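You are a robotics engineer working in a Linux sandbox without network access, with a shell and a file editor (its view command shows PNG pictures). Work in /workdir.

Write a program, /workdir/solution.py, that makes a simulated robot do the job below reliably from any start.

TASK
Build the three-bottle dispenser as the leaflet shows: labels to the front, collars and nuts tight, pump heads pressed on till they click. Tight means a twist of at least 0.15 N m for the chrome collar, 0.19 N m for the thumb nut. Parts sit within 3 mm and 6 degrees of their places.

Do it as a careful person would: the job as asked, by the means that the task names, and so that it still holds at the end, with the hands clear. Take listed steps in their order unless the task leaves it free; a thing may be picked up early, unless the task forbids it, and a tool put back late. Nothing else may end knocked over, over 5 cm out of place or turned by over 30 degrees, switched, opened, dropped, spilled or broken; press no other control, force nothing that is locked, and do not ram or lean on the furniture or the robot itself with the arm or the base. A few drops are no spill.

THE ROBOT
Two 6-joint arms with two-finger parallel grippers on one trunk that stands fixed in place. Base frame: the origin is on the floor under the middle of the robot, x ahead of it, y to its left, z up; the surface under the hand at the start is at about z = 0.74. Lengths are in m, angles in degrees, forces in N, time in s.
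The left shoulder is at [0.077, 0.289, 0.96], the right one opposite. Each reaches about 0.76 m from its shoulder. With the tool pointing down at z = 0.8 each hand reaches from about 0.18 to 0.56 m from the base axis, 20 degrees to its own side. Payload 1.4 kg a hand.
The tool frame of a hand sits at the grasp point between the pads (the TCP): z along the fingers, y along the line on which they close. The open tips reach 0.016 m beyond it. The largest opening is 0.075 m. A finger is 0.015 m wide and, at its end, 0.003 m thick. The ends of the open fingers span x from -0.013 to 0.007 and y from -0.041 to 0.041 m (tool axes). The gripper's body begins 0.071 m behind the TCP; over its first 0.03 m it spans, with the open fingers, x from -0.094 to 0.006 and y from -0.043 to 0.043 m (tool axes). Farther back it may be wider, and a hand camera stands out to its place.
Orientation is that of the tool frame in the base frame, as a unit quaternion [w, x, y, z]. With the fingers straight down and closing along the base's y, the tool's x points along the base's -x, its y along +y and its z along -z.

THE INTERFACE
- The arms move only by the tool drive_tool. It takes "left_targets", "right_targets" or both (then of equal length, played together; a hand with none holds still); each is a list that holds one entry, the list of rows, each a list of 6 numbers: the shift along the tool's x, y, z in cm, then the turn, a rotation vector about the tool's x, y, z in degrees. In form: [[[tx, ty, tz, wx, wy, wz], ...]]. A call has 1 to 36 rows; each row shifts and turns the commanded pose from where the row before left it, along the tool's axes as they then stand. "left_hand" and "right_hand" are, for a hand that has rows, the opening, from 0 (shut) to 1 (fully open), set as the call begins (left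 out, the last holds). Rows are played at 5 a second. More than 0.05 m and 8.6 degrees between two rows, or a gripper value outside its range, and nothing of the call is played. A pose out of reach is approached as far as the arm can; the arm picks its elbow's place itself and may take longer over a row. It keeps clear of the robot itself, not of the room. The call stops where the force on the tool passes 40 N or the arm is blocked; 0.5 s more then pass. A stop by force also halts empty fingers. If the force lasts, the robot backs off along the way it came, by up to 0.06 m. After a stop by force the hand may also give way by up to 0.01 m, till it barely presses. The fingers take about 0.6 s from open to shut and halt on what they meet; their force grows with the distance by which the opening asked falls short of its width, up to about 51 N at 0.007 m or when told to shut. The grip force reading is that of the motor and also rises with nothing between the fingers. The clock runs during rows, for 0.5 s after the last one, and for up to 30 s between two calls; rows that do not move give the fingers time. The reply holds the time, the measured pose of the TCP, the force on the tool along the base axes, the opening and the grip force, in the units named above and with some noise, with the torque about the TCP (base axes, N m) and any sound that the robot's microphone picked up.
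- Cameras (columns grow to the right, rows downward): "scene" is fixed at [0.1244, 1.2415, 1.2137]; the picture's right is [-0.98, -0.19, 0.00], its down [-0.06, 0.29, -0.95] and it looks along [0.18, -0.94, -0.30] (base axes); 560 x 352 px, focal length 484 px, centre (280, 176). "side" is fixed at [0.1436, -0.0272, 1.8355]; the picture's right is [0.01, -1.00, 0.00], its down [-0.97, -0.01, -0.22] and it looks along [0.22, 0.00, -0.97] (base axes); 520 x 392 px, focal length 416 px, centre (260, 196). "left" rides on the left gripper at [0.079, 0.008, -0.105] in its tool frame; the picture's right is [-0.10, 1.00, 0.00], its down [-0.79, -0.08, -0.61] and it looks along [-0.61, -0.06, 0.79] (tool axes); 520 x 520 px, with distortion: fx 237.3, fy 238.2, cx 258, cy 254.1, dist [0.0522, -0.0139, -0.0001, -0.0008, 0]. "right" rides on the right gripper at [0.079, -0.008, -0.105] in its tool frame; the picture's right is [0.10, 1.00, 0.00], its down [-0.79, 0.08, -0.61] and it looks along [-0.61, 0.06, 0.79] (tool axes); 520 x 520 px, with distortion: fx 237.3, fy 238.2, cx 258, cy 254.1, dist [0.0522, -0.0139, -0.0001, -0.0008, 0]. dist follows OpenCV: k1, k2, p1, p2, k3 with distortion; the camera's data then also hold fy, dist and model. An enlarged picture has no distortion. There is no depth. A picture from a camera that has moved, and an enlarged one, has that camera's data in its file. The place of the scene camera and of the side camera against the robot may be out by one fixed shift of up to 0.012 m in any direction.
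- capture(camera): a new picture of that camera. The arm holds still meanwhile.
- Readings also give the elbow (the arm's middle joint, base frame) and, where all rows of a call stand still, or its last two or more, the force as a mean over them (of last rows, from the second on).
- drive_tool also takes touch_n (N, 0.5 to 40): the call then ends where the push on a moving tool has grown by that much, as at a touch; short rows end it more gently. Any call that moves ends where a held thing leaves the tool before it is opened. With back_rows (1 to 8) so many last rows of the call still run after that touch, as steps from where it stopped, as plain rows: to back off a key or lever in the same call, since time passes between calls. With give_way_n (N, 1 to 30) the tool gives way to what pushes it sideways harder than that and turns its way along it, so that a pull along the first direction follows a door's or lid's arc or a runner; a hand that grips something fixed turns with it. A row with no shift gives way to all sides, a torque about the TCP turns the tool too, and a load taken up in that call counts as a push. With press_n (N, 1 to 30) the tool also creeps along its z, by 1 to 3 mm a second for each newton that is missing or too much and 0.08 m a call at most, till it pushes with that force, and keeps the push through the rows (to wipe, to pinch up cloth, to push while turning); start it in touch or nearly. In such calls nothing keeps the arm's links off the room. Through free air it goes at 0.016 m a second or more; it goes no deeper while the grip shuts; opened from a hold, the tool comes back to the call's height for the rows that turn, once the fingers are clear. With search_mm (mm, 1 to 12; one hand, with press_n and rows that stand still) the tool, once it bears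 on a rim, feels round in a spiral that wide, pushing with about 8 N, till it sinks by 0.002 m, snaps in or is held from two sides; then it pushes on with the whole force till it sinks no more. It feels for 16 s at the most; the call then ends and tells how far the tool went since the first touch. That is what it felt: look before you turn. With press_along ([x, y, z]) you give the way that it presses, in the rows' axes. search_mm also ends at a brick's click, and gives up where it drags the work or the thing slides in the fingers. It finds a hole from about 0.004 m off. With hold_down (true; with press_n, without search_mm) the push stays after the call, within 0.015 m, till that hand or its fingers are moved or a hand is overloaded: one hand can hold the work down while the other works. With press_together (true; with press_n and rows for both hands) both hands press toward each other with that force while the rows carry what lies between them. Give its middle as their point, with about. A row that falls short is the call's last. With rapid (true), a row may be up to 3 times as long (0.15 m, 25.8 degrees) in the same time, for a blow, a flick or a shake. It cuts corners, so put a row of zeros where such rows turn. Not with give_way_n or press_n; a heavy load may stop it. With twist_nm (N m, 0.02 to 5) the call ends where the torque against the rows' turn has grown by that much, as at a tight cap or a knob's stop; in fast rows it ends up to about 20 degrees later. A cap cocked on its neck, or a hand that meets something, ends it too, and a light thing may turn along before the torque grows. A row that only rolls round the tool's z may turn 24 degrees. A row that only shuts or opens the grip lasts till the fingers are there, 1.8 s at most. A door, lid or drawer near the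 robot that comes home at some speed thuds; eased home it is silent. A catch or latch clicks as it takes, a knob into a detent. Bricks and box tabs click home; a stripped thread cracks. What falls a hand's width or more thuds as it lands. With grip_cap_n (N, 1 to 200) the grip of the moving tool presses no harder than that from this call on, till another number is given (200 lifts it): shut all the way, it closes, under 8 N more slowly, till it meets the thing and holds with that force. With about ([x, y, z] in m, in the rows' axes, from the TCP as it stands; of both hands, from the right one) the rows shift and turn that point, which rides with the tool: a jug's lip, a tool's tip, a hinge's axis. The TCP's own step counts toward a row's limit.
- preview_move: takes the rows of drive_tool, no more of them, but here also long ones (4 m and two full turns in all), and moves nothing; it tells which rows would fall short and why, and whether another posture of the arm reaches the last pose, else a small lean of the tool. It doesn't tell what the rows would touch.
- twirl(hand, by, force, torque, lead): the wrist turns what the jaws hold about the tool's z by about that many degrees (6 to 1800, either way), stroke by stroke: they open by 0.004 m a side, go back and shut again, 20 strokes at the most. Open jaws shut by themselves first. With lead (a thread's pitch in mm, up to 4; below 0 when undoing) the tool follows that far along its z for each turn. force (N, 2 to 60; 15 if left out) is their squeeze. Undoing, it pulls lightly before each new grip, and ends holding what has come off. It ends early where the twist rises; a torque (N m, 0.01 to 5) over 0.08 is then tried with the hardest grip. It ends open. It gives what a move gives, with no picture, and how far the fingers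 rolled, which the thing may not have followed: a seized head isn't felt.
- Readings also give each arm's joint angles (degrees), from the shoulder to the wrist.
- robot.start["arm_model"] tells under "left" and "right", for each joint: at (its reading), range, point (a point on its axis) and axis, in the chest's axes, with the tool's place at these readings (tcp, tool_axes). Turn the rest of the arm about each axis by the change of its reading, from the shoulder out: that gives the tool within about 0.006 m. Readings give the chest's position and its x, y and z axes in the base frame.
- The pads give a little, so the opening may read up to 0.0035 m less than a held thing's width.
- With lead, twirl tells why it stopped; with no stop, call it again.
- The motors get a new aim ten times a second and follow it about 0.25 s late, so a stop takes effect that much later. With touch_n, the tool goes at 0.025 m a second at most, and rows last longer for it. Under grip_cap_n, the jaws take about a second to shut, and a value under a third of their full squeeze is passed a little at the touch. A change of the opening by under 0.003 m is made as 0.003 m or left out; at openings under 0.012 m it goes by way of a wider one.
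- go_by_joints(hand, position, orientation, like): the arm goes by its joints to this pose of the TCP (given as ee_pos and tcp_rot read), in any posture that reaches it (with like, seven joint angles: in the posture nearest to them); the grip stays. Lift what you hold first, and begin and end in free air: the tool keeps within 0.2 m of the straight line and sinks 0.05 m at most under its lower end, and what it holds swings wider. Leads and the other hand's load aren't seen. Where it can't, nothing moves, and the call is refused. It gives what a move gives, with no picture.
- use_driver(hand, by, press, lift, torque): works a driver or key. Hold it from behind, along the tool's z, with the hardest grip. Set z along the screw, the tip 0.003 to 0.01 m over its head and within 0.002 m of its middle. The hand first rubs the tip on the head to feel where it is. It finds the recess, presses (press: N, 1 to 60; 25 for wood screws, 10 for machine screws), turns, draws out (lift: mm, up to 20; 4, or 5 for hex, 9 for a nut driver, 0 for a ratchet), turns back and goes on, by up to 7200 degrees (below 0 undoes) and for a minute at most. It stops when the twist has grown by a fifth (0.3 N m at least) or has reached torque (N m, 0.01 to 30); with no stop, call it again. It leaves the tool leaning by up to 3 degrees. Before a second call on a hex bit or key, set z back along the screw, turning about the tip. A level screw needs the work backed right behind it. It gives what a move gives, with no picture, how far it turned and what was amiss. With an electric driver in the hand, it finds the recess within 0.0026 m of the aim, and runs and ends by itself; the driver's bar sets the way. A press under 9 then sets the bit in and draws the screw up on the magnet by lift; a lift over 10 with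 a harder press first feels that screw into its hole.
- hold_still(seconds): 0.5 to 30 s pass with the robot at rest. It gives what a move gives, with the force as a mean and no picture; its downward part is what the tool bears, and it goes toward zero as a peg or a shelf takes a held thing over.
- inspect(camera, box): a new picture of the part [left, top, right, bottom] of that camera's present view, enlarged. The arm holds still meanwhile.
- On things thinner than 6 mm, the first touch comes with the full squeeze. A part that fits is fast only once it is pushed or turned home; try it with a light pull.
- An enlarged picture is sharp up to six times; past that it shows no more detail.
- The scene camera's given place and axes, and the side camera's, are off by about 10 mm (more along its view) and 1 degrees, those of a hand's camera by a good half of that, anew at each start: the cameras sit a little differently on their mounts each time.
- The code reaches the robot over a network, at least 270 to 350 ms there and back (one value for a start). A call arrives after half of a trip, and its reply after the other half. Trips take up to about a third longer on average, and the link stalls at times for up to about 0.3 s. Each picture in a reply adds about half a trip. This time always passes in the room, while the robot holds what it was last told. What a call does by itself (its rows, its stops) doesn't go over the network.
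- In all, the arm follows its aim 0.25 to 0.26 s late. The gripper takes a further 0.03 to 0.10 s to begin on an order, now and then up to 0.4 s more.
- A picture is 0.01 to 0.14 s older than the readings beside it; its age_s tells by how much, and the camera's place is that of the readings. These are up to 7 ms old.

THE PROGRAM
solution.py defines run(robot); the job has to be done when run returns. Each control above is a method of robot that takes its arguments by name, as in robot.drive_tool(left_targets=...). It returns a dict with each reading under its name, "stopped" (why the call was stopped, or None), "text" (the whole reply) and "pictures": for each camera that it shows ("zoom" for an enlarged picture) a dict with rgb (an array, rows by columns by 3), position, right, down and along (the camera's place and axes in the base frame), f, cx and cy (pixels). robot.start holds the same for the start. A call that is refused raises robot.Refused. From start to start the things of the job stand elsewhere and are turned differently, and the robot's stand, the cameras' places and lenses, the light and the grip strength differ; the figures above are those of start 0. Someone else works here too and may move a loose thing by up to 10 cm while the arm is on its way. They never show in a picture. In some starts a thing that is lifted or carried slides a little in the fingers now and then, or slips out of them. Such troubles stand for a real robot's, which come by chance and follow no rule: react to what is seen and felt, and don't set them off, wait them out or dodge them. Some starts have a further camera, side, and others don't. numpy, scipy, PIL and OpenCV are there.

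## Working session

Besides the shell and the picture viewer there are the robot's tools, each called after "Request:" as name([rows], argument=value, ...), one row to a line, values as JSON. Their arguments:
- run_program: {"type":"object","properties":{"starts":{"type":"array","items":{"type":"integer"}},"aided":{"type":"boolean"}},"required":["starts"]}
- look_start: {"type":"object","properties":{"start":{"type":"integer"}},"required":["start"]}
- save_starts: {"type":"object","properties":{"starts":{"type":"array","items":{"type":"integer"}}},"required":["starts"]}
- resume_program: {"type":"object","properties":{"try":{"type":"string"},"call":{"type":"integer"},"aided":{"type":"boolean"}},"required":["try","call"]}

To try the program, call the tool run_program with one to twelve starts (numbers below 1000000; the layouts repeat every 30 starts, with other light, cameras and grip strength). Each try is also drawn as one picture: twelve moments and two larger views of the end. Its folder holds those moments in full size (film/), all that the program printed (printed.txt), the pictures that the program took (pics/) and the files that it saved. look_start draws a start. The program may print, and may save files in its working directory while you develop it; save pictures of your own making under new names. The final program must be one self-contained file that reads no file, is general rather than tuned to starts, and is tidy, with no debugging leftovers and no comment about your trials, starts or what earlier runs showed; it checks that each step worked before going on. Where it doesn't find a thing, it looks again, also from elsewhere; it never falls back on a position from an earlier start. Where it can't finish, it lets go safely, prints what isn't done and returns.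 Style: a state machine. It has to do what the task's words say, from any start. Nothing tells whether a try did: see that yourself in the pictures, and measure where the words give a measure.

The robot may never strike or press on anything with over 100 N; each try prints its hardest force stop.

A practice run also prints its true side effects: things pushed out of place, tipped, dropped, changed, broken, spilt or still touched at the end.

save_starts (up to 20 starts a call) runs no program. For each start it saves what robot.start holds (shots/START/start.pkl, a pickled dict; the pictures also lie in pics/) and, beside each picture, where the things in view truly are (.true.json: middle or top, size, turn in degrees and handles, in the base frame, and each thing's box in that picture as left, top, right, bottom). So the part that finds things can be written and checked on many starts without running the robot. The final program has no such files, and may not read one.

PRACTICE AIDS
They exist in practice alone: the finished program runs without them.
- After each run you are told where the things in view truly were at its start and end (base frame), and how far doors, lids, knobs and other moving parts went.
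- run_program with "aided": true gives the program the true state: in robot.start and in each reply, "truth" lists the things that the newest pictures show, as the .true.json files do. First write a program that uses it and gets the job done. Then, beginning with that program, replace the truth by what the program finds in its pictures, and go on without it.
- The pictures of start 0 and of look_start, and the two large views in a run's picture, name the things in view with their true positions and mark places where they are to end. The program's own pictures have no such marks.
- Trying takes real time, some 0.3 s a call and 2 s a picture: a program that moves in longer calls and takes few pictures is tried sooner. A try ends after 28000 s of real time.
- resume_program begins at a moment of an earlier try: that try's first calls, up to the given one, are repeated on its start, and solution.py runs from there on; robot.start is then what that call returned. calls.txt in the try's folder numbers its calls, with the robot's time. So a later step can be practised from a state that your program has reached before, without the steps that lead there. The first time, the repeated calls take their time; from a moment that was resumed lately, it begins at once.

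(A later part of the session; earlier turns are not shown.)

```bash
cd /workdir && cat src/30_vision.py src/40_kinematics.py src/50_arm.py
```

```text
# -------------------------------------------------------------------------------- vision

def sample(image, pixels):
    """The image's values at these pixels (an array of any shape, by 2); zero outside of it."""
    flat = pixels.reshape(-1, 2).astype(np.float32)
    padded = np.resize(flat, (len(flat) // 512 + 1, 512, 2))
    values = cv2.remap(image, padded, None, cv2.INTER_LINEAR).reshape(-1, *image.shape[2:])
    return values[:len(flat)].reshape(pixels.shape[:-1] + image.shape[2:])


def hidden(eye, points, bodies):
    """Which points the bodies, each a pose and a list of solids, hide from the eye."""
    covered = np.zeros(len(points), bool)
    for frame, solids in bodies:
        back = inverse(frame)
        for solid in solids:
            covered |= solid.entry(carry(back, eye), carry(back, points), 0.7 * MM) < 1
    return covered


class View:
    """A picture with its lens. Its pose is the camera's as read, until the arm corrects it."""

    def __init__(self, picture):
        axes = np.array([picture['right'], picture['down'], picture['along']]).T
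        self.pose = pose(picture['position'], Rotation.from_matrix(axes).as_matrix())
        self.focal = np.array([picture['f'], picture.get('fy', picture['f'])])
        self.centre = np.array([picture['cx'], picture['cy']]) - 0.5
        self.dist = np.array(picture.get('dist', np.zeros(5)), float)
        self.rgb = np.ascontiguousarray(picture['rgb'])
        self.size = np.array(self.rgb.shape[1::-1])
        self.light = cv2.GaussianBlur((self.rgb.astype(np.float32) / 255) ** 2, (0, 0), 0.7)
        self.hand = []                  # the solids of the hand that carries the camera
        self.cast = np.ones(3)          # how grey comes out

    def project(self, points):
        local = carry(inverse(self.pose), points)
        depth = np.maximum(local[..., 2], 1e-3)
        x, y = local[..., 0] / depth, local[..., 1] / depth
        square = np.minimum(x * x + y * y, 3)
        k1, k2, p1, p2 = self.dist[:4]
        gain = 1 + k1 * square + k2 * square ** 2
        return np.stack([x * gain + 2 * p1 * x * y + p2 * (square + 2 * x * x),
                         y * gain + 2 * p2 * x * y + p1 * (square + 2 * y * y)],
                        -1) * self.focal + self.centre

    def rays(self, pixels):
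        """Directions through these pixels, in the camera's own axes."""
        flat = ((np.array(pixels, float) - self.centre) / self.focal).reshape(-1, 1, 2)
        flat = cv2.undistortPoints(flat, np.eye(3), self.dist).reshape(-1, 2)
        return np.c_[flat, np.ones(len(flat))]

    def sees(self, points, others=()):
        """Which points lie in the picture, clear of the hand and of the other things."""
        pixels = self.project(points)
        inside = ((pixels > 4) & (pixels < self.size - 5)).all(1)
        return inside & ~hidden(self.pose[:3, 3], points, [*self.hand, *others])

    def scale(self, point):
        """Pixels to the metre at that point."""
        return self.focal[0] / max(carry(inverse(self.pose), point)[2], 0.02)


class Edges:
    """What a picture shows across the outline of a shape at a given pose."""

    def __init__(self, view, shape, frame, pivot, others, reach):
        local = shape.outline(carry(inverse(frame), view.pose[:3, 3]))
        points, along = carry(frame, local[:, :3]), local[:, 3:] @ frame[:3, :3].T
        seen = view.sees(points, others)
        self.share = seen.mean()
        self.local, points, along = local[seen, :3], points[seen], along[seen]
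        self.pixels = view.project(points)
        slopes = np.stack([view.project(points + axis * 1e-5) - self.pixels
                           for axis in np.eye(3)], -1) / 1e-5
        tangent = np.einsum('nij,nj->ni', slopes, along)
        tangent /= np.linalg.norm(tangent, axis=1, keepdims=True) + 1e-9
        normal = tangent[:, ::-1] * [1, -1]
        push = np.einsum('ni,nij->nj', normal, slopes)
        self.jacobian = np.c_[push, np.cross(points - pivot, push)]
        self.noise = np.hypot(0.35, 0.12 * MM * np.linalg.norm(push, axis=1))
        self.offsets = np.arange(-int(reach) - 2, int(reach) + 2.1, 0.5)
        across = self.pixels[:, None] + self.offsets[:, None] * normal[:, None]
        profile = sum(sample(view.light, across + side * tangent[:, None])
                      for side in (-1.5, 0, 1.5)) / 3
        self.offsets = self.offsets[2:-2]
        change = profile[:, 4:] - profile[:, :-4]
        self.slope = np.linalg.norm(change, axis=2)
        self.contrast = np.linalg.norm(change / (profile[:, 4:] + profile[:, :-4] + 0.03), axis=2)

    def scores(self, twists, slack):
        """How well the outline would lie on edges after each of these small moves."""
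        strength = (self.contrast / (self.contrast + 0.15)).astype(np.float32)
        strength = cv2.dilate(strength, np.ones((1, 2 * int(slack) + 1)))
        strength = cv2.GaussianBlur(strength, (4 * int(slack) + 3, 1), 0)
        index = np.round((twists @ self.jacobian.T - self.offsets[0]) * 2).astype(int)
        index = np.clip(index, 0, len(self.offsets) - 1)
        return strength[np.arange(len(strength)), index].sum(1)

    def nearest(self, reach):
        """For each point, the offset of the edge beside it and whether it is distinct."""
        slope = self.slope
        peak = (slope[:, 1:-1] >= slope[:, :-2]) & (slope[:, 1:-1] > slope[:, 2:])
        merit = peak * np.sqrt(self.contrast[:, 1:-1]) * np.exp(
            -0.5 * (self.offsets[1:-1] / reach) ** 2)
        rows, best = np.arange(len(slope)), merit.argmax(1) + 1
        before, top, after = (slope[rows, best + shift] for shift in (-1, 0, 1))
        offset = self.offsets[best] + 0.25 * (before - after) / np.minimum(
            before - 2 * top + after, -1e-9)
        return offset, (merit.max(1) > 0) & (self.contrast[rows, best] > 0.045)


class Fit:
    """The pose of a shape that puts its outline on the edges in a picture.

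    spread holds, as columns, the moves (shift and turn about the pivot) by which the guess may
    be off, each one standard deviation long. quality is the share of the visible outline that
    found its edge.
    """

    def __init__(self, view, shape, guess, spread, others=(), pivot=None):
        self.view, self.shape, self.guess, self.others = view, shape, guess, others
        self.spread = np.diag(spread) if np.ndim(spread) == 1 else spread
        self.spread = self.spread[:, self.spread.any(0)]
        self.pivot = guess[:3, 3] if pivot is None else pivot
        self.pose, self.quality, self.share, self.count = guess, 0.0, 0.0, 0
        self.amounts = np.zeros(self.spread.shape[1])
        edges = self.edges(2)
        if len(edges.local) < 12:
            return
        width = np.percentile(np.linalg.norm(edges.jacobian @ self.spread, axis=1), 85)
        self.search(1.5 * width)
        self.search(min(1.5 * width, 9 * np.median(edges.noise)))
        self.refine()

    def edges(self, reach):
        twist = self.spread @ self.amounts
        self.pose = pose(twist[:3]) @ about(self.pivot, twist[3:]) @ self.guess
        return Edges(self.view, self.shape, self.pose, self.pivot + twist[:3], self.others, reach)

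    def search(self, width):
        """Tries many moves of about this many pixels, and narrows down on the best."""
        edges, size = self.edges(min(2.4 * width + 3, 110)), len(self.amounts)
        slope, random = edges.jacobian @ self.spread, np.random.default_rng(0)
        best, count = np.zeros((1, size)), len(slope)
        if not count:
            return
        for share in (1, 0.35, 0.2, 0.12, 0.07):
            scatter = np.linalg.cholesky(np.linalg.inv(
                2 * slope.T @ slope / count / (share * width) ** 2 + np.eye(size) / 4))
            pool = np.repeat(best, 1000 // len(best), 0)
            pool += random.normal(size=pool.shape) @ scatter.T * random.random((len(pool), 1))
            score = edges.scores(pool @ self.spread.T, 0.3 * share * width) / count
            score -= 0.004 * ((pool + self.amounts) ** 2).sum(1)
            best = pool[np.argsort(-score)[:25]]
        self.amounts = self.amounts + best[0]

    def refine(self):
        for loose in (6, 4, 3, 2, 1.5, 1.5):
            edges = self.edges(12)
            if len(edges.local) < 12:
                self.quality = 0.0
                return
            offset, distinct = edges.nearest(1 + loose * np.median(edges.noise))
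            slope = edges.jacobian @ self.spread
            change = np.zeros(len(self.amounts))
            for _ in range(4):
                miss = (offset - slope @ change) / edges.noise
                weight = distinct / edges.noise ** 2 / (1 + (miss / loose) ** 2) ** 2 / 4
                normal = slope.T @ (weight[:, None] * slope) + np.eye(len(change))
                change = np.linalg.solve(normal, slope.T @ (weight * offset) - self.amounts)
            self.amounts = self.amounts + change
        self.information = edges.jacobian.T @ (weight[:, None] * edges.jacobian)
        self.matched = distinct & (np.abs(miss) < 2.5)
        self.local, self.share = edges.local, edges.share
        self.quality, self.count = self.matched.mean(), self.matched.sum()
        self.twist = self.spread @ self.amounts
        self.edges(2)


def fingertip(light, expected, inward, scale):
    """The pixel of a fingertip's inner corner, or None if it does not stand out clearly."""
    reach, fine = int(16 * MM * scale), 8
    corner = np.maximum(expected.round().astype(int) - reach, 0)
    patch = light[corner[1]:corner[1] + 2 * reach, corner[0]:corner[0] + 2 * reach]
    patch = cv2.resize(patch, None, fx=fine, fy=fine, interpolation=cv2.INTER_CUBIC)
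    dark, bright = np.percentile(patch[-fine:], 5), np.median(patch)
    labels = cv2.connectedComponents((patch < 0.6 * dark + 0.4 * bright).astype(np.uint8))[1]
    rows, columns = np.nonzero(labels == labels[-1, patch[-1].argmin()])
    across = columns[rows == rows.min() + int(1.5 * MM * scale * fine)]
    if rows.min() == 0 or not len(across) or not 3.2 < np.ptp(across) / fine / scale / MM < 5:
        return None
    edge = inward * ((inward * across).max() + 0.5)
    return corner + (np.array([edge + 0.5, rows.min()]) / fine - 0.5)


# ---------------------------------------------------------------------------- kinematics

SHOULDERS = {'left': np.array([0.06, 0.3, 0.96]), 'right': np.array([0.06, -0.3, 0.96])}
JOINT_AXES = np.array([[0, 0, 1], [0, 1, 0], [0, 1, 0], [0, 1, 0], [-1, 0, 0], [0, 0, -1]], float)
JOINT_POINTS = np.array([[0, 0, 0], [0.02, 0, 0], [0.02, 0, 0.264], [0.265, 0, 0.324],
                         [0.265, 0, 0.25], [0.265, 0, 0.25]])
JOINT_ZERO = np.array([0, 0, 90, 90, 0, 0]) * DEG
TOOL_AT_ZERO = pose((0.221, 0, 0.0837), hand_axes(0, 0))
JOINT_LOW = np.array([-120, -60, 27, -80, -75, -114]) * DEG
JOINT_HIGH = np.array([120, 114, 168, 86, 75, 114]) * DEG
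UPPER_ARM, FOREARM, FOREARM_BEND = 0.264, np.hypot(0.245, 0.06), np.arctan2(0.06, 0.245)


def forward(side, joints):
    frame = pose(SHOULDERS[side])
    for axis, point, angle in zip(JOINT_AXES, JOINT_POINTS, joints - JOINT_ZERO):
        frame = frame @ about(point, axis * angle)
    return frame @ TOOL_AT_ZERO


def joints_for(side, tool):
    """The joint angles for a tool pose; out of reach, the elbow comes out straight."""
    wrist = carry(tool, (-0.044, 0, -0.1663)) - SHOULDERS[side]
    base = np.arctan2(wrist[1], wrist[0])
    axes = rotation(-UP * base) @ tool[:3, :3]
    swing, pitch = np.arcsin(np.clip(-axes[1, 2], -1, 1)), np.arctan2(axes[0, 2], -axes[2, 2])
    out = np.hypot(*wrist[:2]) - 0.02 - 0.074 * np.sin(pitch)
    high = wrist[2] + 0.074 * np.cos(pitch)
    bend = np.arccos(np.clip((out ** 2 + high ** 2 - UPPER_ARM ** 2 - FOREARM ** 2)
                             / (2 * UPPER_ARM * FOREARM), -1, 1))
    shoulder = np.arctan2(out, high) - np.arctan2(FOREARM * np.sin(bend),
                                                  UPPER_ARM + FOREARM * np.cos(bend))
    elbow = bend + FOREARM_BEND
    roll = np.arctan2(*(hand_axes(0, pitch, -swing).T @ axes)[1::-1, 0])
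    return np.array([base, shoulder, elbow, np.pi - pitch - shoulder - elbow, swing, roll])


def bending(joints):
    """Rough moments of the arm's weight about its joints, in N m."""
    upper = np.sin(joints[1])
    fore = np.sin(joints[1] + joints[2] - FOREARM_BEND)
    hand = np.sin(joints[1:4].sum())
    wrist = 1.6 * hand * np.cos(joints[4]) - 0.25 * np.cos(joints[1:4].sum()) * np.cos(joints[5])
    elbow = wrist + 5 * fore
    return np.array([0, elbow + 8.5 * upper, elbow, wrist,
                     -0.4 * np.sin(joints[4]) + 0.25 * np.sin(joints[5]), 0])


class Calibration:
    """Where a hand's camera truly is, given what the motors read. A Kalman filter learns the
    joints' offsets and sag, the seat of the arm and of the camera, and the joints' play, which
    only holds near the last posture."""

    OFFSET, SAG, BASE, MOUNT, PLAY = (slice(6 * i, 6 * i + 6) for i in range(5))
    DOUBT = np.r_[np.array([1, 1, 1, 2.5, 2, 2]) * DEG,
                  np.array([0, 0.08, 0.1, 0.6, 0.6, 0]) * DEG,
                  0.03, 0.03, 0.008, 0.6 * DEG, 0.8 * DEG, 3 * DEG,
                  [5 * MM] * 3, [1.2 * DEG] * 3,
                  np.array([0.22, 0.1, 0.1, 0.2, 0.2, 0.2]) * DEG]

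    def __init__(self, side, mount):
        self.side, self.mount = side, mount
        self.values = np.zeros(30)
        self.covariance = np.diag(self.DOUBT ** 2)
        self.posture = np.zeros(6)

    def nearness(self, joints):
        return np.exp(-(np.linalg.norm(joints - self.posture) / (40 * DEG)) ** 2)

    def seat(self, values):
        shoulder = pose(SHOULDERS[self.side])
        return shoulder @ step(values[self.BASE]) @ inverse(shoulder)

    def error(self, joints, values):
        return (values[self.OFFSET] + values[self.SAG] * bending(joints)
                + values[self.PLAY] * self.nearness(joints))

    def tool(self, joints, values=None):
        values = self.values if values is None else values
        return self.seat(values) @ forward(self.side, joints + self.error(joints, values))

    def camera(self, joints, values=None):
        values = self.values if values is None else values
        return self.tool(joints, values) @ self.mount @ step(values[self.MOUNT])

    def joints(self, tool):
        """What the motors read when the tool truly has this pose."""
        true = joints_for(self.side, inverse(self.seat(self.values)) @ tool)
        return true - self.error(true - self.error(true, self.values), self.values)

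    def moved_to(self, joints):
        """A copy for a look from this posture, where the play is unknown again."""
        moved, keep = copy.copy(self), np.ones(30)
        keep[self.PLAY] = 0
        moved.values, moved.posture = self.values * keep, joints
        moved.covariance = (self.covariance * np.outer(keep, keep)
                            + np.diag((1 - keep) * self.DOUBT ** 2))
        return moved

    def slopes(self, pivot):
        """How the world seems to shift, and to turn about the pivot, with each value."""
        camera, centre = self.camera(self.posture), pose(pivot)
        return np.array([twist_of(inverse(centre) @ camera @ inverse(
            self.camera(self.posture, self.values + unit * 1e-5)) @ centre) / 1e-5
            for unit in np.eye(30)]).T

    def learn(self, slopes, twist, information):
        expected = slopes @ self.covariance @ slopes.T
        gain = self.covariance @ slopes.T @ np.linalg.inv(expected)
        left = np.linalg.inv(np.linalg.inv(expected) + information)
        self.values = self.values + gain @ twist
        self.covariance = self.covariance - gain @ (expected - left) @ gain.T

    def learn_fingertips(self, views, opening):
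        """Sets the camera right against the fingers. They stand still in these pictures while
        what lies behind them changes. Returns whether they were made out."""
        view, light = views[0], np.max([view.light.max(2) for view in views], 0)
        tips = np.array([(FINGERTIP + (0, opening / 2, 0)) * (1, side, 1) for side in (-1, 1)])

        def expected(values):
            view.pose = self.mount @ step(values[self.MOUNT])
            return view.project(tips).ravel()

        found = [fingertip(light, pixel, inward, view.scale(tips[0]))
                 for pixel, inward in zip(expected(self.values).reshape(2, 2), (1, -1))]
        if any(pixel is None for pixel in found):
            return False
        slopes = np.array([expected(self.values + unit * 1e-5) - expected(self.values)
                           for unit in np.eye(30)]).T / 1e-5
        gain = self.covariance @ slopes.T @ np.linalg.inv(
            slopes @ self.covariance @ slopes.T + np.eye(4) * (0.15 * MM * view.scale(tips[0])) ** 2)
        self.values = self.values + gain @ (np.ravel(found) - expected(self.values))
        self.covariance = self.covariance - gain @ slopes @ self.covariance
        return True
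# ---------------------------------------------------------------------------------- arms

RUN_UP = np.array([1.1, 0, 0, 0, 1.4, 1.4]) * DEG
RISE = 0.012


class Trouble(Exception):
    """A step did not work as it should."""


def strain(joints):
    """Grows as joints near their limits, and is infinite beyond them."""
    room = np.minimum(joints - JOINT_LOW, JOINT_HIGH - joints)
    return np.exp(-room / (10 * DEG)).sum() if room.min() > 2 * DEG else np.inf


def within_limits(joints):
    """The nearest posture that the arm can take. Stretched out, it keeps pointing the same way."""
    low, high = JOINT_LOW + 2 * DEG, JOINT_HIGH - 2 * DEG
    return np.clip(joints + max(low[2] - joints[2], 0) * np.array([0, -0.5, 1, -0.5, 0, 0]), low, high)


class Arm:
    """Moves a hand to true poses, making up for the calibration."""

    def __init__(self, robot, side):
        self.robot, self.side = robot, side
        self.read(robot.start)
        self.aim = self.joints      # the posture that was asked for last
        self.troubled = []          # the tool's poses of grasps that went wrong
        self.lens = View(robot.start['pictures'][side])
        self.calibration = Calibration(side, inverse(forward(side, self.joints)) @ self.lens.pose)
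        grey = sample(self.lens.rgb, self.lens.project(carry(self.tool, GREY_PATCH))).mean(0) + 1
        self.lens.cast = grey / grey.mean() / HAND_TINT

    def read(self, reply):
        turn = Rotation.from_quat(np.roll(reply[self.side + '_tcp_rot'], -1))
        self.joints = joints_for(self.side, pose(reply[self.side + '_ee_pos'], turn.as_matrix()))
        self.opening = reply[self.side + '_gripper_width']
        self.torque = np.array(reply[self.side + '_wrist_torque'])
        self.stopped, self.heard = reply.get('stopped'), str(reply.get('heard', ''))

    @property
    def tool(self):
        return self.calibration.tool(self.joints)

    @property
    def azimuth(self):
        return np.arctan2(-self.tool[0, 1], self.tool[1, 1])

    def posture(self, tool):
        return self.calibration.joints(tool)

    def distrust(self, tool):
        """Grows for a pose like those in which this hand had trouble."""
        return sum(3 * np.exp(-(np.linalg.norm(rotation_vector(inverse(tool) @ other)) / (15 * DEG)) ** 2)
                   for other in self.troubled if distance(tool, other) < 0.03)

    def follow(self, path, opening=None, rest=2, **options):
        """Plays a list of postures and rests for some rows. Returns whether it was stopped."""
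        path, pace = [self.aim, *path], 2.9 if options.get('rapid') else 1
        tools = [forward(self.side, self.aim)]
        for joints in path[1:]:
            tools += line_between(tools[-1], forward(self.side, joints), pace * 0.048, pace * 8.5 * DEG)
        rows = [(twist_of(inverse(last) @ tool) / np.repeat([0.01, DEG], 3)).tolist()
                for last, tool in zip(tools, tools[1:])] + [[0.0] * 6] * rest
        if opening is not None:
            options[self.side + '_hand'] = float(min(opening / FULL_OPENING, 1))
        for first in range(0, len(rows), 36):
            options[self.side + '_targets'] = [rows[first:first + 36]]
            self.read(self.robot.drive_tool(**options))
            if self.stopped:
                break
        self.aim = self.joints if self.stopped or 'press_n' in options else path[-1]
        return bool(self.stopped)

    def line(self, start, goal, stride):
        return [within_limits(self.posture(tool)) for tool in line_between(start, goal, stride, 5 * DEG)]

    def move(self, goal, stride=0.012, **options):
        """Goes straight to a pose. Returns whether it was stopped."""
        return self.follow(self.line(self.calibration.tool(self.aim), goal, stride), **options)

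    def arrive(self, goal, rise=RISE, way=None, opening=None):
        """Comes down to a pose from above, always by the same run-up of the joints, so that their
        friction and play come out the same each time. way leads to the top of the descent."""
        top = lifted(goal, rise)
        if way is None:
            way = self.line(self.calibration.tool(self.aim), top, 0.015)
        path = way[:-1] + [way[-1] - RUN_UP / 2] + [way[-1] - RUN_UP] * 2 + [way[-1]]
        if self.follow(path + self.line(top, goal, 0.008), opening):
            raise Trouble('the %s hand met something' % self.side)
        self.aim = self.joints

    def nudge(self, goal):
        """Corrects the pose by a small step, which adds to those before it until the joints give."""
        self.aim = self.joints
        self.move(goal, rest=3)

    def press(self, force, seconds, **options):
        """Pushes straight down."""
        lower = forward(self.side, self.posture(lifted(self.tool, -0.03)))
        way = carry(inverse(forward(self.side, self.joints)), lower[:3, 3])
        self.follow([], rest=int(5 * seconds), press_n=force,
                    press_along=(way / np.linalg.norm(way)).tolist(), **options)

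    def grip(self, opening, force=200):
        self.follow([], opening, rest=5 if opening == 0 else 2, grip_cap_n=force)

    def holds(self, width):
        return -4 * MM < self.opening - width < 2 * MM

    def window(self, points):
        """The square of the camera's picture that holds these points."""
        self.lens.pose = self.calibration.camera(self.joints)
        pixels, size = self.lens.project(points), self.lens.size.min()
        half = np.clip(np.ptp(pixels, axis=0).max() * 0.56 + 10, size / 12, size / 2 - 1)
        middle = np.clip((pixels.min(0) + pixels.max(0)) / 2, half, size - half)
        return np.r_[middle - half, middle + half].astype(int).tolist()

    def look(self, points=None, window=None):
        """A picture from the hand's camera: all of it, or enlarged on the points or the window."""
        if points is None and window is None:
            view = View(self.robot.capture(camera=self.side)['pictures'][self.side])
        else:
            reply = self.robot.inspect(camera=self.side, box=window or self.window(points))
            view = View(reply['pictures']['zoom'])
        self.joints = joints_for(self.side, view.pose @ inverse(self.calibration.mount))
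        view.pose, view.cast = self.calibration.camera(self.joints), self.lens.cast
        view.hand = hand_solids(self.tool, self.opening)
        return view
```

```bash
cd /workdir && cat src/60_world.py src/65_find.py
```

```text
# --------------------------------------------------------------------------------- world

AZIMUTHS = wrap(np.arange(24) * 15 * DEG)
PITCHES = (-145, -134, -120, -105, -90, -75, -62, -54, -46, -30, -20, -10, 0, 8, 16, 23, 30, 36, 42,
           48, 56, 62, 75, 90, 105, 120, 134, 145)
SPARE = 0.014                           # the fingers open by this much more than a part's width
HOVER = 0.025                           # a hand stops this far above for a look
PAD = np.array([-1, 0, 10]) * MM        # the point between the pads that meets a part's axis


class Hold:
    """A way to grip a part, in millimetres and degrees.

    width: between the fingers; floor: the lowest that they may reach on the part; off: how far
    their middle is from its axis; sides: the azimuths that the hand may have, give or take;
    leans: the pitches and rolls that it may have. All count from the part's own axes.
    """

    def __init__(self, width, floor, sides=(0,), give=180, off=(0, 0), pitches=PITCHES, rolls=(0,)):
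        self.width, self.spot = width * MM, np.r_[off, floor] * MM
        self.sides = np.abs(wrap(AZIMUTHS[:, None] - np.array(sides) * DEG)).min(1) < (give + 1) * DEG
        self.leans = np.array(list(itertools.product(pitches, rolls))) * DEG
        self.tools = np.array([[self.tool(azimuth, *lean) for azimuth in AZIMUTHS]
                               for lean in self.leans])
        self.hand = hand_points(self.width + SPARE)

    def tool(self, azimuth, pitch, roll=0.0):
        """The tool's pose in the part's frame."""
        axes = hand_axes(azimuth, pitch, roll)
        height = (6 * abs(np.cos(pitch)) + 7 * abs(np.sin(pitch))) * MM
        return pose(self.spot + UP * height - axes @ PAD, axes)


class Kind:
    """How a kind of part is found and handled, in millimetres and degrees.

    tone: the test of its colour; yaws: the turns in which it looks different; holds: the usual
    one, then others for a part that fell over; falls: how it may come to lie (see resting);
    foot: its height over the table as it is laid out; draw: how far it is lifted to come free;
    seat: its height on the stand; slack: how much higher it rests before it is screwed or pressed
    home; drop: how far over its seat it is clear of everything.
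    """

    def __init__(self, name, shape, tone, yaws, holds, falls, draw, seat, drop, slack=0, foot=0):
        self.name, self.shape, self.tone, self.yaws = name, shape, tone, yaws
        self.holds, self.hold, self.falls, self.keyed = holds, holds[0], falls, len(yaws) > 1
        self.draw, self.seat, self.drop, self.slack, self.foot = np.array(
            [draw, seat, drop, slack, foot]) * MM
        self.points = np.vstack([solid.surface(9 * MM) for solid in shape.solids])
        self.middle = (self.points.min(0) + self.points.max(0)) / 2
        shown = self.points[self.points[:, 2] >= 0.7 * self.points[:, 2].max()]
        self.skin = 0.8 * shown + 0.2 * shown.mean(0)

    def resting(self, tip, spin=0):
        """Its pose on a level place when it is spun about its axis, then tipped about y."""
        turn = rotation([0, tip * DEG, 0]) @ rotation(UP * spin * DEG)
        return pose(-np.r_[turn[:2] @ self.middle, (self.points @ turn[2]).min()], turn)


def vivid(saturation, value):
    return saturation > 0.3 and value > 0.35


def pale(saturation, value):
    return saturation < 0.6 and value > 0.35


def white(saturation, value):
    return saturation < 0.25 and value > 0.5


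def dark(saturation, value):
    return saturation < 0.5 and value < 0.45


SQUARE = (0, 90, 180, 270)
BOTTLE = Kind('bottle', bottle_shape(), vivid, range(0, 90, 8),
              [Hold(23.8, 87.5), Hold(44, 55, SQUARE, 0), Hold(44, 20, SQUARE, 0)], [(90, 0)],
              draw=20, seat=6, drop=18)
PUMP = Kind('pump', pump_shape(), white, [0],
            [Hold(14, 72.5), Hold(12, 50), Hold(8, 85), Hold(5.3, 27), Hold(5.3, 5)],
            [(82, 0), (104, 0)], draw=80, seat=36, drop=68, foot=6)
COLLAR = Kind('collar', collar_shape(), pale, [0], [Hold(31.6, 2.5)], [(90, 0), (180, 0)],
              draw=16, seat=94.7, drop=39, slack=6.3)
PLATE = Kind('plate', plate_shape(), pale, range(-90, 90, 3),
             [Hold(50, -4, (90, 270), 0, (0, 0), range(-20, 31, 10), (-11, -9, -7, -4, 0, 4, 7, 9, 11))]
             + [Hold(26, -5, (0, 180), 0, (0, y), range(-20, 31, 10)) for y in (-31, 31)],
             [(0, 0)], draw=20, seat=92, drop=42, foot=12)
NUT = Kind('nut', nut_shape(), vivid, [0], [Hold(25.8, 4)], [(90, 0), (180, 0)],
           draw=16, seat=96, drop=15, slack=7.3)
HEAD = Kind('head', head_shape(), dark, range(0, 360, 10),
            [Hold(26, 8, (0, 180), 30), Hold(44.9, 5, (90, 270), 15, (-9.5, 0))],
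            [(90, 107), (90, -107), (180, 0)], draw=16, seat=124, drop=14, slack=7)
KINDS = (BOTTLE, PUMP, COLLAR, PLATE, NUT, HEAD)
SCREWED = {COLLAR: 3.2, NUT: 6.1}       # with the turns that they take


def fallen(frame):
    return tilt_of(frame) > 15 * DEG


def flat_on_table(kind, frame):
    return kind is PLATE and frame[2, 3] < TABLE + kind.foot / 2


class Thing:
    def __init__(self, shape, frame, kind=None, colour=None):
        self.shape, self.pose, self.kind, self.colour = shape, frame, kind, colour
        self.merit = 0.0                    # how well it was seen
        self.label_known = kind is not BOTTLE
        corners = np.vstack([solid.corners for solid in shape.solids])
        self.low, self.high = corners.min(0), corners.max(0)

    def corners(self):
        return carry(self.pose, box_corners(*zip(self.low, self.high)))

    def points(self, scale=1.0):
        """Points all over a part, or inside it."""
        return carry(self.pose, self.kind.middle + scale * (self.kind.points - self.kind.middle))

    def encloses(self, points):
        local = carry(inverse(self.pose), points)
        return np.any([solid.gap(local) < 0 for solid in self.shape.solids], 0)

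    def gap(self, points):
        """The least distance to the points; infinite if they are all far off."""
        local = carry(inverse(self.pose), points)
        local = local[((local > self.low - 0.04) & (local < self.high + 0.04)).all(1)]
        return min(solid.gap(local).min(initial=np.inf) for solid in self.shape.solids)


def part(kind, frame, colour=None):
    return Thing(kind.shape, frame, kind, colour)


def crowding(points, things, scale):
    """Grows as the points come within some times scale of things or of the table."""
    gaps = np.array([thing.gap(points) for thing in things] + [points[:, 2].min() - TABLE + 2 * MM])
    return np.exp(-gaps / scale).sum() + 100 * np.sum(gaps < 0.5 * MM)


def grasps(kind, hold, frame):
    """The tool's poses, by lean and azimuth, for holding a part at this pose. They are raised
    where a fingertip would meet the table."""
    tools, spread = frame @ hold.tools, (hold.width + SPARE) / 2
    tips = np.array(box_corners((-5.5 * MM, 6 * MM), (-spread, spread), (16 * MM,)))
    lowest = (tools[..., 2, :3] @ tips.T).min(-1) + tools[..., 2, 3]
    ground = carry(frame, kind.points)[:, 2].min()
    ground = min(ground, ground - kind.foot, key=lambda height: abs(height - TABLE))
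    tools[..., 2, 3] += np.maximum(min(ground, TABLE + 3 * MM) + 0.7 * MM - lowest, 0)
    return tools


def viewpoint(target, axes, forward_angle, side_angle, reach):
    """The tool's pose from which its camera sees the target at these angles from the fingers."""
    sight = np.array([-np.tan(forward_angle), np.tan(side_angle), 1])
    return pose(target - axes @ (EYE + reach * sight / np.linalg.norm(sight)), axes)


class Relief:
    """How high the table and the things on it reach, with a margin all round."""

    CELL = 4 * MM
    GRID = np.moveaxis(np.mgrid[-0.1:0.9:CELL, -0.9:0.9:CELL], 0, 2)

    def __init__(self, things, margin):
        self.heights = np.full(self.GRID.shape[:2], TABLE + margin)
        for thing in things:
            corners, back = thing.corners(), inverse(thing.pose)
            cells = tuple(map(slice, self.cell(corners.min(0) - 2 * margin),
                              self.cell(corners.max(0) + 2 * margin) + 1))
            floor = np.insert(self.GRID[cells].reshape(-1, 2), 2, 0, axis=1)
            for solid in thing.shape.solids:
                free = solid.entry(carry(back, UP * 1000), carry(back, floor), margin)
                self.heights[cells] = np.maximum(
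                    self.heights[cells], 1000 * (1 - free).reshape(self.heights[cells].shape))

    def cell(self, points):
        index = np.round((points[..., :2] - self.GRID[0, 0]) / self.CELL).astype(int)
        return np.clip(index, 0, np.array(self.heights.shape) - 1)

    def lift(self, points):
        """How much higher the points have to be (or may be lower) to be clear."""
        return (self.heights[tuple(self.cell(points).T)] - points[:, 2]).max()


def paced(side, stops):
    """Postures through these stops (the first left out), one for each row, at an even pace."""
    dense = np.vstack([np.linspace(*pair, 4, endpoint=False) for pair in zip(stops, stops[1:])]
                      + [stops[-1]])
    tools = [forward(side, joints) for joints in dense]
    moves = np.array([twist_of(inverse(last) @ tool) for last, tool in zip(tools, tools[1:])])
    rows = np.r_[0, np.cumsum(np.maximum(np.linalg.norm(moves[:, :3], axis=1) / 0.025,
                                         np.linalg.norm(moves[:, 3:], axis=1) / (5.5 * DEG)))]
    times = np.linspace(0, rows[-1], int(rows[-1]) + 2)[1:]
    return list(np.array([np.interp(times, rows, angles) for angles in dense.T]).T)


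def route(arm, goal, hand, load, things):
    """The postures that take the hand to a pose, round or over what is in the way. hand and load
    are points in the tool's frame. A load is kept low over the table wherever there is room."""
    points, relief = np.vstack([hand, load]), Relief(things, 0.014 if len(load) else 0.02)
    ends = [arm.aim, arm.posture(goal)]
    direct = [arm.calibration.tool(joints) for joints in [arm.aim] + paced(arm.side, ends)]
    heading = np.arctan2(*(goal - direct[0])[1::-1, 3])
    lanes = [pose(rotation(UP * heading)[:, 1] * 0.025 * lane) for lane in range(-7, 8)]
    tools = np.array([lane @ tool for tool in direct for lane in lanes])
    lifts = np.array([relief.lift(carry(tool, points)) for tool in tools])
    tools[:, 2, 3] += lifts if len(load) else np.maximum(lifts, 0)
    heights = np.array([carry(tool, load)[:, 2].min() - TABLE if len(load) else 0 for tool in tools])
    rises = ndimage.maximum_filter(tools[:, 2, 3].reshape(-1, len(lanes)), 3).ravel() - tools[:, 2, 3]
    strains = np.minimum([max(strain(arm.posture(lifted(tool, height))) for height in {0, rise})
                          for tool, rise in zip(tools, rises)], 300)
    grid = np.argwhere(np.ones((len(direct), len(lanes))))
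    steps = tools[:, None, :3, 3] - tools[:, :3, 3]
    costs = ((np.hypot(steps[..., 0], steps[..., 1]) + np.abs(steps[..., 2]) + 2 * MM)
             * (1 + (heights[:, None] + heights) / 0.06) + 0.02 * strains)
    costs[np.abs(grid[:, None] - grid).max(2) != 1] = 0
    chain = [len(tools) - 1 - len(lanes) // 2]
    before = dijkstra(costs, indices=len(lanes) // 2, return_predecessors=True)[1]
    while before[chain[0]] >= 0:
        chain.insert(0, before[chain[0]])
    tools = tools[chain]
    tools[:, 2, 3] = ndimage.maximum_filter1d(tools[:, 2, 3], 3)
    tools[[0, -1], 2, 3] = np.maximum(tools[[0, -1], 2, 3], (direct[0][2, 3], goal[2, 3]))
    stops = [joints for pair in zip([direct[0], *tools], [*tools, goal]) for joints in arm.line(*pair, 0.03)]
    path = paced(arm.side, [ends[0], *stops[:-1], ends[1]])
    if any(crowding(carry(arm.calibration.tool(joints), points), things, MM) >= 100
           for joints in path[1:]):
        raise Trouble('no clear way for the %s hand' % arm.side)
    return path


def lookouts(arm, target, things, reach=0.3, pitch=40, seed=0):
    """Clear poses of the tool from which its camera sees the target."""
    random, found = np.random.default_rng(seed), []
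    heading = np.arctan2(*(target - SHOULDERS[arm.side])[1::-1])
    for _ in range(300):
        azimuth, lean, roll, ahead, aside = random.uniform(
            (-85, 0, -15, 0, -15), (85, pitch, 15, 18, 15)) * DEG
        tool = viewpoint(target, hand_axes(heading + azimuth, lean, roll), ahead, aside,
                         reach + random.uniform(-0.04, 0.04))
        if (strain(arm.posture(tool)) < 0.7
                and crowding(carry(tool, OPEN_HAND), things, 10 * MM) < 0.2):
            found.append(tool)
    return found


def varied(arm, tools, count):
    """Some of these poses: a middling one, then those with the most unlike postures."""
    if not tools:
        return []
    postures = np.array([arm.posture(tool) for tool in tools])
    chosen = [np.linalg.norm(postures - postures.mean(0), axis=1).argmin()]
    while len(chosen) < min(count, len(tools)):
        chosen.append(np.linalg.norm(postures[:, None] - postures[chosen], axis=2).min(1).argmax())
    return [tools[index] for index in chosen[:1] + sorted(chosen[1:], key=lambda i: postures[i, 5])]
# ------------------------------------------------------------------------ finding things

HUES = {'orange': 31, 'green': 90, 'blue': 207}


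def colour_at(view, points):
    """The nearest hue's name, the saturation and the brightness (against the whole picture's)
    that the picture shows at these points."""
    rgb = np.float32(np.median(sample(view.rgb, view.project(points)), 0) / view.cast)
    hue, saturation, value = cv2.cvtColor(rgb[None, None], cv2.COLOR_RGB2HSV)[0, 0]
    return (min(HUES, key=lambda name: abs(HUES[name] - hue)), saturation,
            value / np.percentile((view.rgb[::4, ::4] / view.cast).max(2), 75))


class Scan:
    """A picture laid flat over a square of the table, to look for shapes as seen from above."""

    MARGIN = 0.14

    def __init__(self, view, centre, reach, cell):
        self.view, self.cell, self.levels = view, cell, {}
        self.margin, count = int(self.MARGIN / cell), int((reach + self.MARGIN) / cell)
        self.grid = centre[:2] + cell * np.moveaxis(np.mgrid[-count:count, -count:count], 0, 2)

    def level(self, height):
        """The edges at a height, as complex numbers: their strength at twice their angle."""
        if height not in self.levels:
            pixels = self.view.project(np.dstack([self.grid, np.full(self.grid.shape[:2], height)]))
            flat = np.log(sample(self.view.light, pixels) + 0.015)
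            along_x, along_y = np.gradient(flat, axis=(0, 1))
            edges = -((along_x + 1j * along_y) ** 2).sum(2)
            edges *= ((pixels > 8) & (pixels < self.view.size - 8)).all(2)
            self.levels[height] = ndimage.gaussian_filter(edges / (np.abs(edges) + 0.02), 0.8)
        return self.levels[height]

    def score(self, shape, frame):
        """For each cell, how well the shape would lie on edges if it stood there."""
        plan = shape.outline(carry(inverse(frame), UP * 1000))
        points, along = carry(frame, plan[:, :3]), plan[:, 3:] @ frame[:3, :3].T
        flat = np.flatnonzero(np.abs(along[:, 2]) < 0.5)
        flat, size = flat[::len(flat) // 150 + 1], len(self.grid) - 2 * self.margin
        total = np.zeros((size, size), np.complex64)
        for point, (x, y, _) in zip(points[flat], along[flat]):
            row, column = self.margin + np.round(point[:2] / self.cell).astype(int)
            edges = self.level(round(point[2] / (4 * MM)) * 4 * MM)
            total += edges[row:row + size, column:column + size] * complex(x, -y) ** 2
        return total.real / len(flat)

    def find(self, shape, frames, count):
        """The likeliest poses. Each is one of these frames, moved over the table."""
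        scores = np.array([self.score(shape, frame) for frame in frames])
        best = scores.max(0)
        peaks = np.argwhere((best == ndimage.maximum_filter(best, 11)) & (best > 0.15))
        return [pose((*self.grid[self.margin + row, self.margin + column], 0))
                @ frames[scores[:, row, column].argmax()]
                for row, column in sorted(peaks, key=lambda peak: -best[tuple(peak)])[:count]]


def spot_stand(view, centre):
    """The stand's fit in a picture and the colours of its pockets' tags, or None."""
    frames = [upright(UP * TABLE, yaw * DEG) for yaw in range(-88, 90, 4)]
    tags = [np.mgrid[-33:-28:2, y - 21:y + 22:2, 24:25].reshape(3, -1).T * MM for y in POCKETS]
    for guess in Scan(view, centre, 0.25, 3 * MM).find(STAND, frames, 3):
        fit = Fit(view, STAND, guess, np.repeat([12 * MM, 2.5 * DEG], 3))
        colours = [colour_at(view, carry(fit.pose, tag))[0] for tag in tags]
        if fit.quality > 0.65 and view.sees(carry(fit.pose, np.vstack(tags))).mean() > 0.9:
            if set(colours) == set(HUES):
                return fit, colours
    return None


def faces(bottle):
    """A bottle's pose with each of its four sides in turn taken for the label."""
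    return [bottle @ upright((0, 0, 0), quarter * 90 * DEG) for quarter in range(4)]


def facing(bottle, eye):
    """How squarely the label is turned toward the eye."""
    sight = carry(inverse(bottle), eye) - LABEL.mean(0)
    return -sight[0] / np.linalg.norm(sight)


def label_shows(view, bottle, colour, others):
    """1 if the label is where this pose has it, -1 if that side is bare, 0 if it isn't seen."""
    points = carry(bottle, LABEL)
    points = points[view.sees(points, others)]
    if facing(bottle, view.pose[:3, 3]) < 0.35 or len(points) < 0.4 * len(LABEL):
        return 0
    hue, saturation, _ = colour_at(view, points)
    return -1 if hue == colour and saturation > 0.28 else int(saturation < 0.24)


def as_laid_out(kind):
    """The poses to try for a part that stands as it was laid out, and how far off they may be."""
    return ([upright(UP * (TABLE + kind.foot), yaw * DEG) for yaw in kind.yaws],
            np.array([2 * MM, 2 * MM, 2 * MM, 0, 0, 4 * DEG * kind.keyed]))


def as_dropped(kind, level):
    """The like for each way in which it may have come to rest about this high over the table."""
    loosely = np.array([4 * MM, 4 * MM, 8 * MM, 7 * DEG, 7 * DEG, 4 * DEG])
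    ways = [([upright(UP * (TABLE + level), yaw * DEG) @ kind.resting(tip, spin)
              for yaw in (range(0, 360, 6) if tip % 180 else kind.yaws)], loosely)
            for tip, spin in kind.falls]
    if not kind.foot:
        frames, spread = as_laid_out(kind)
        ways.append(([lifted(frame, level) for frame in frames], np.where(spread, loosely, 0)))
    return ways


def spot_parts(scan, kind, ways, others):
    """The parts of a kind that a scan shows, at rest in one of these ways."""
    view, found = scan.view, []
    for frames, spread in ways:
        for guess in scan.find(kind.shape, frames, 8):
            colour, saturation, value = colour_at(view, carry(guess, kind.skin))
            if not kind.tone(saturation, value):
                continue
            if kind is BOTTLE:
                guess = min(faces(guess), key=lambda face: facing(face, view.pose[:3, 3]))
            rack = [(guess, RACK.solids)] if kind is PUMP and not fallen(guess) else []
            fit = Fit(view, kind.shape, guess, spread, others + rack, carry(guess, kind.middle))
            if fit.quality > 0.64 and fit.share > (0.45 if rack else 0.75):
                found.append(part(kind, fit.pose, colour if kind is BOTTLE else None))
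                found[-1].merit = fit.quality ** 2 * fit.count * fit.share
    return found


def apart(things):
    """Of things that would be in one another's place, only the one that was seen best."""
    kept = []
    for thing in sorted(things, key=lambda thing: -thing.merit):
        if all(other.gap(thing.points()) > 3 * MM for other in kept):
            kept.append(thing)
    return kept
```

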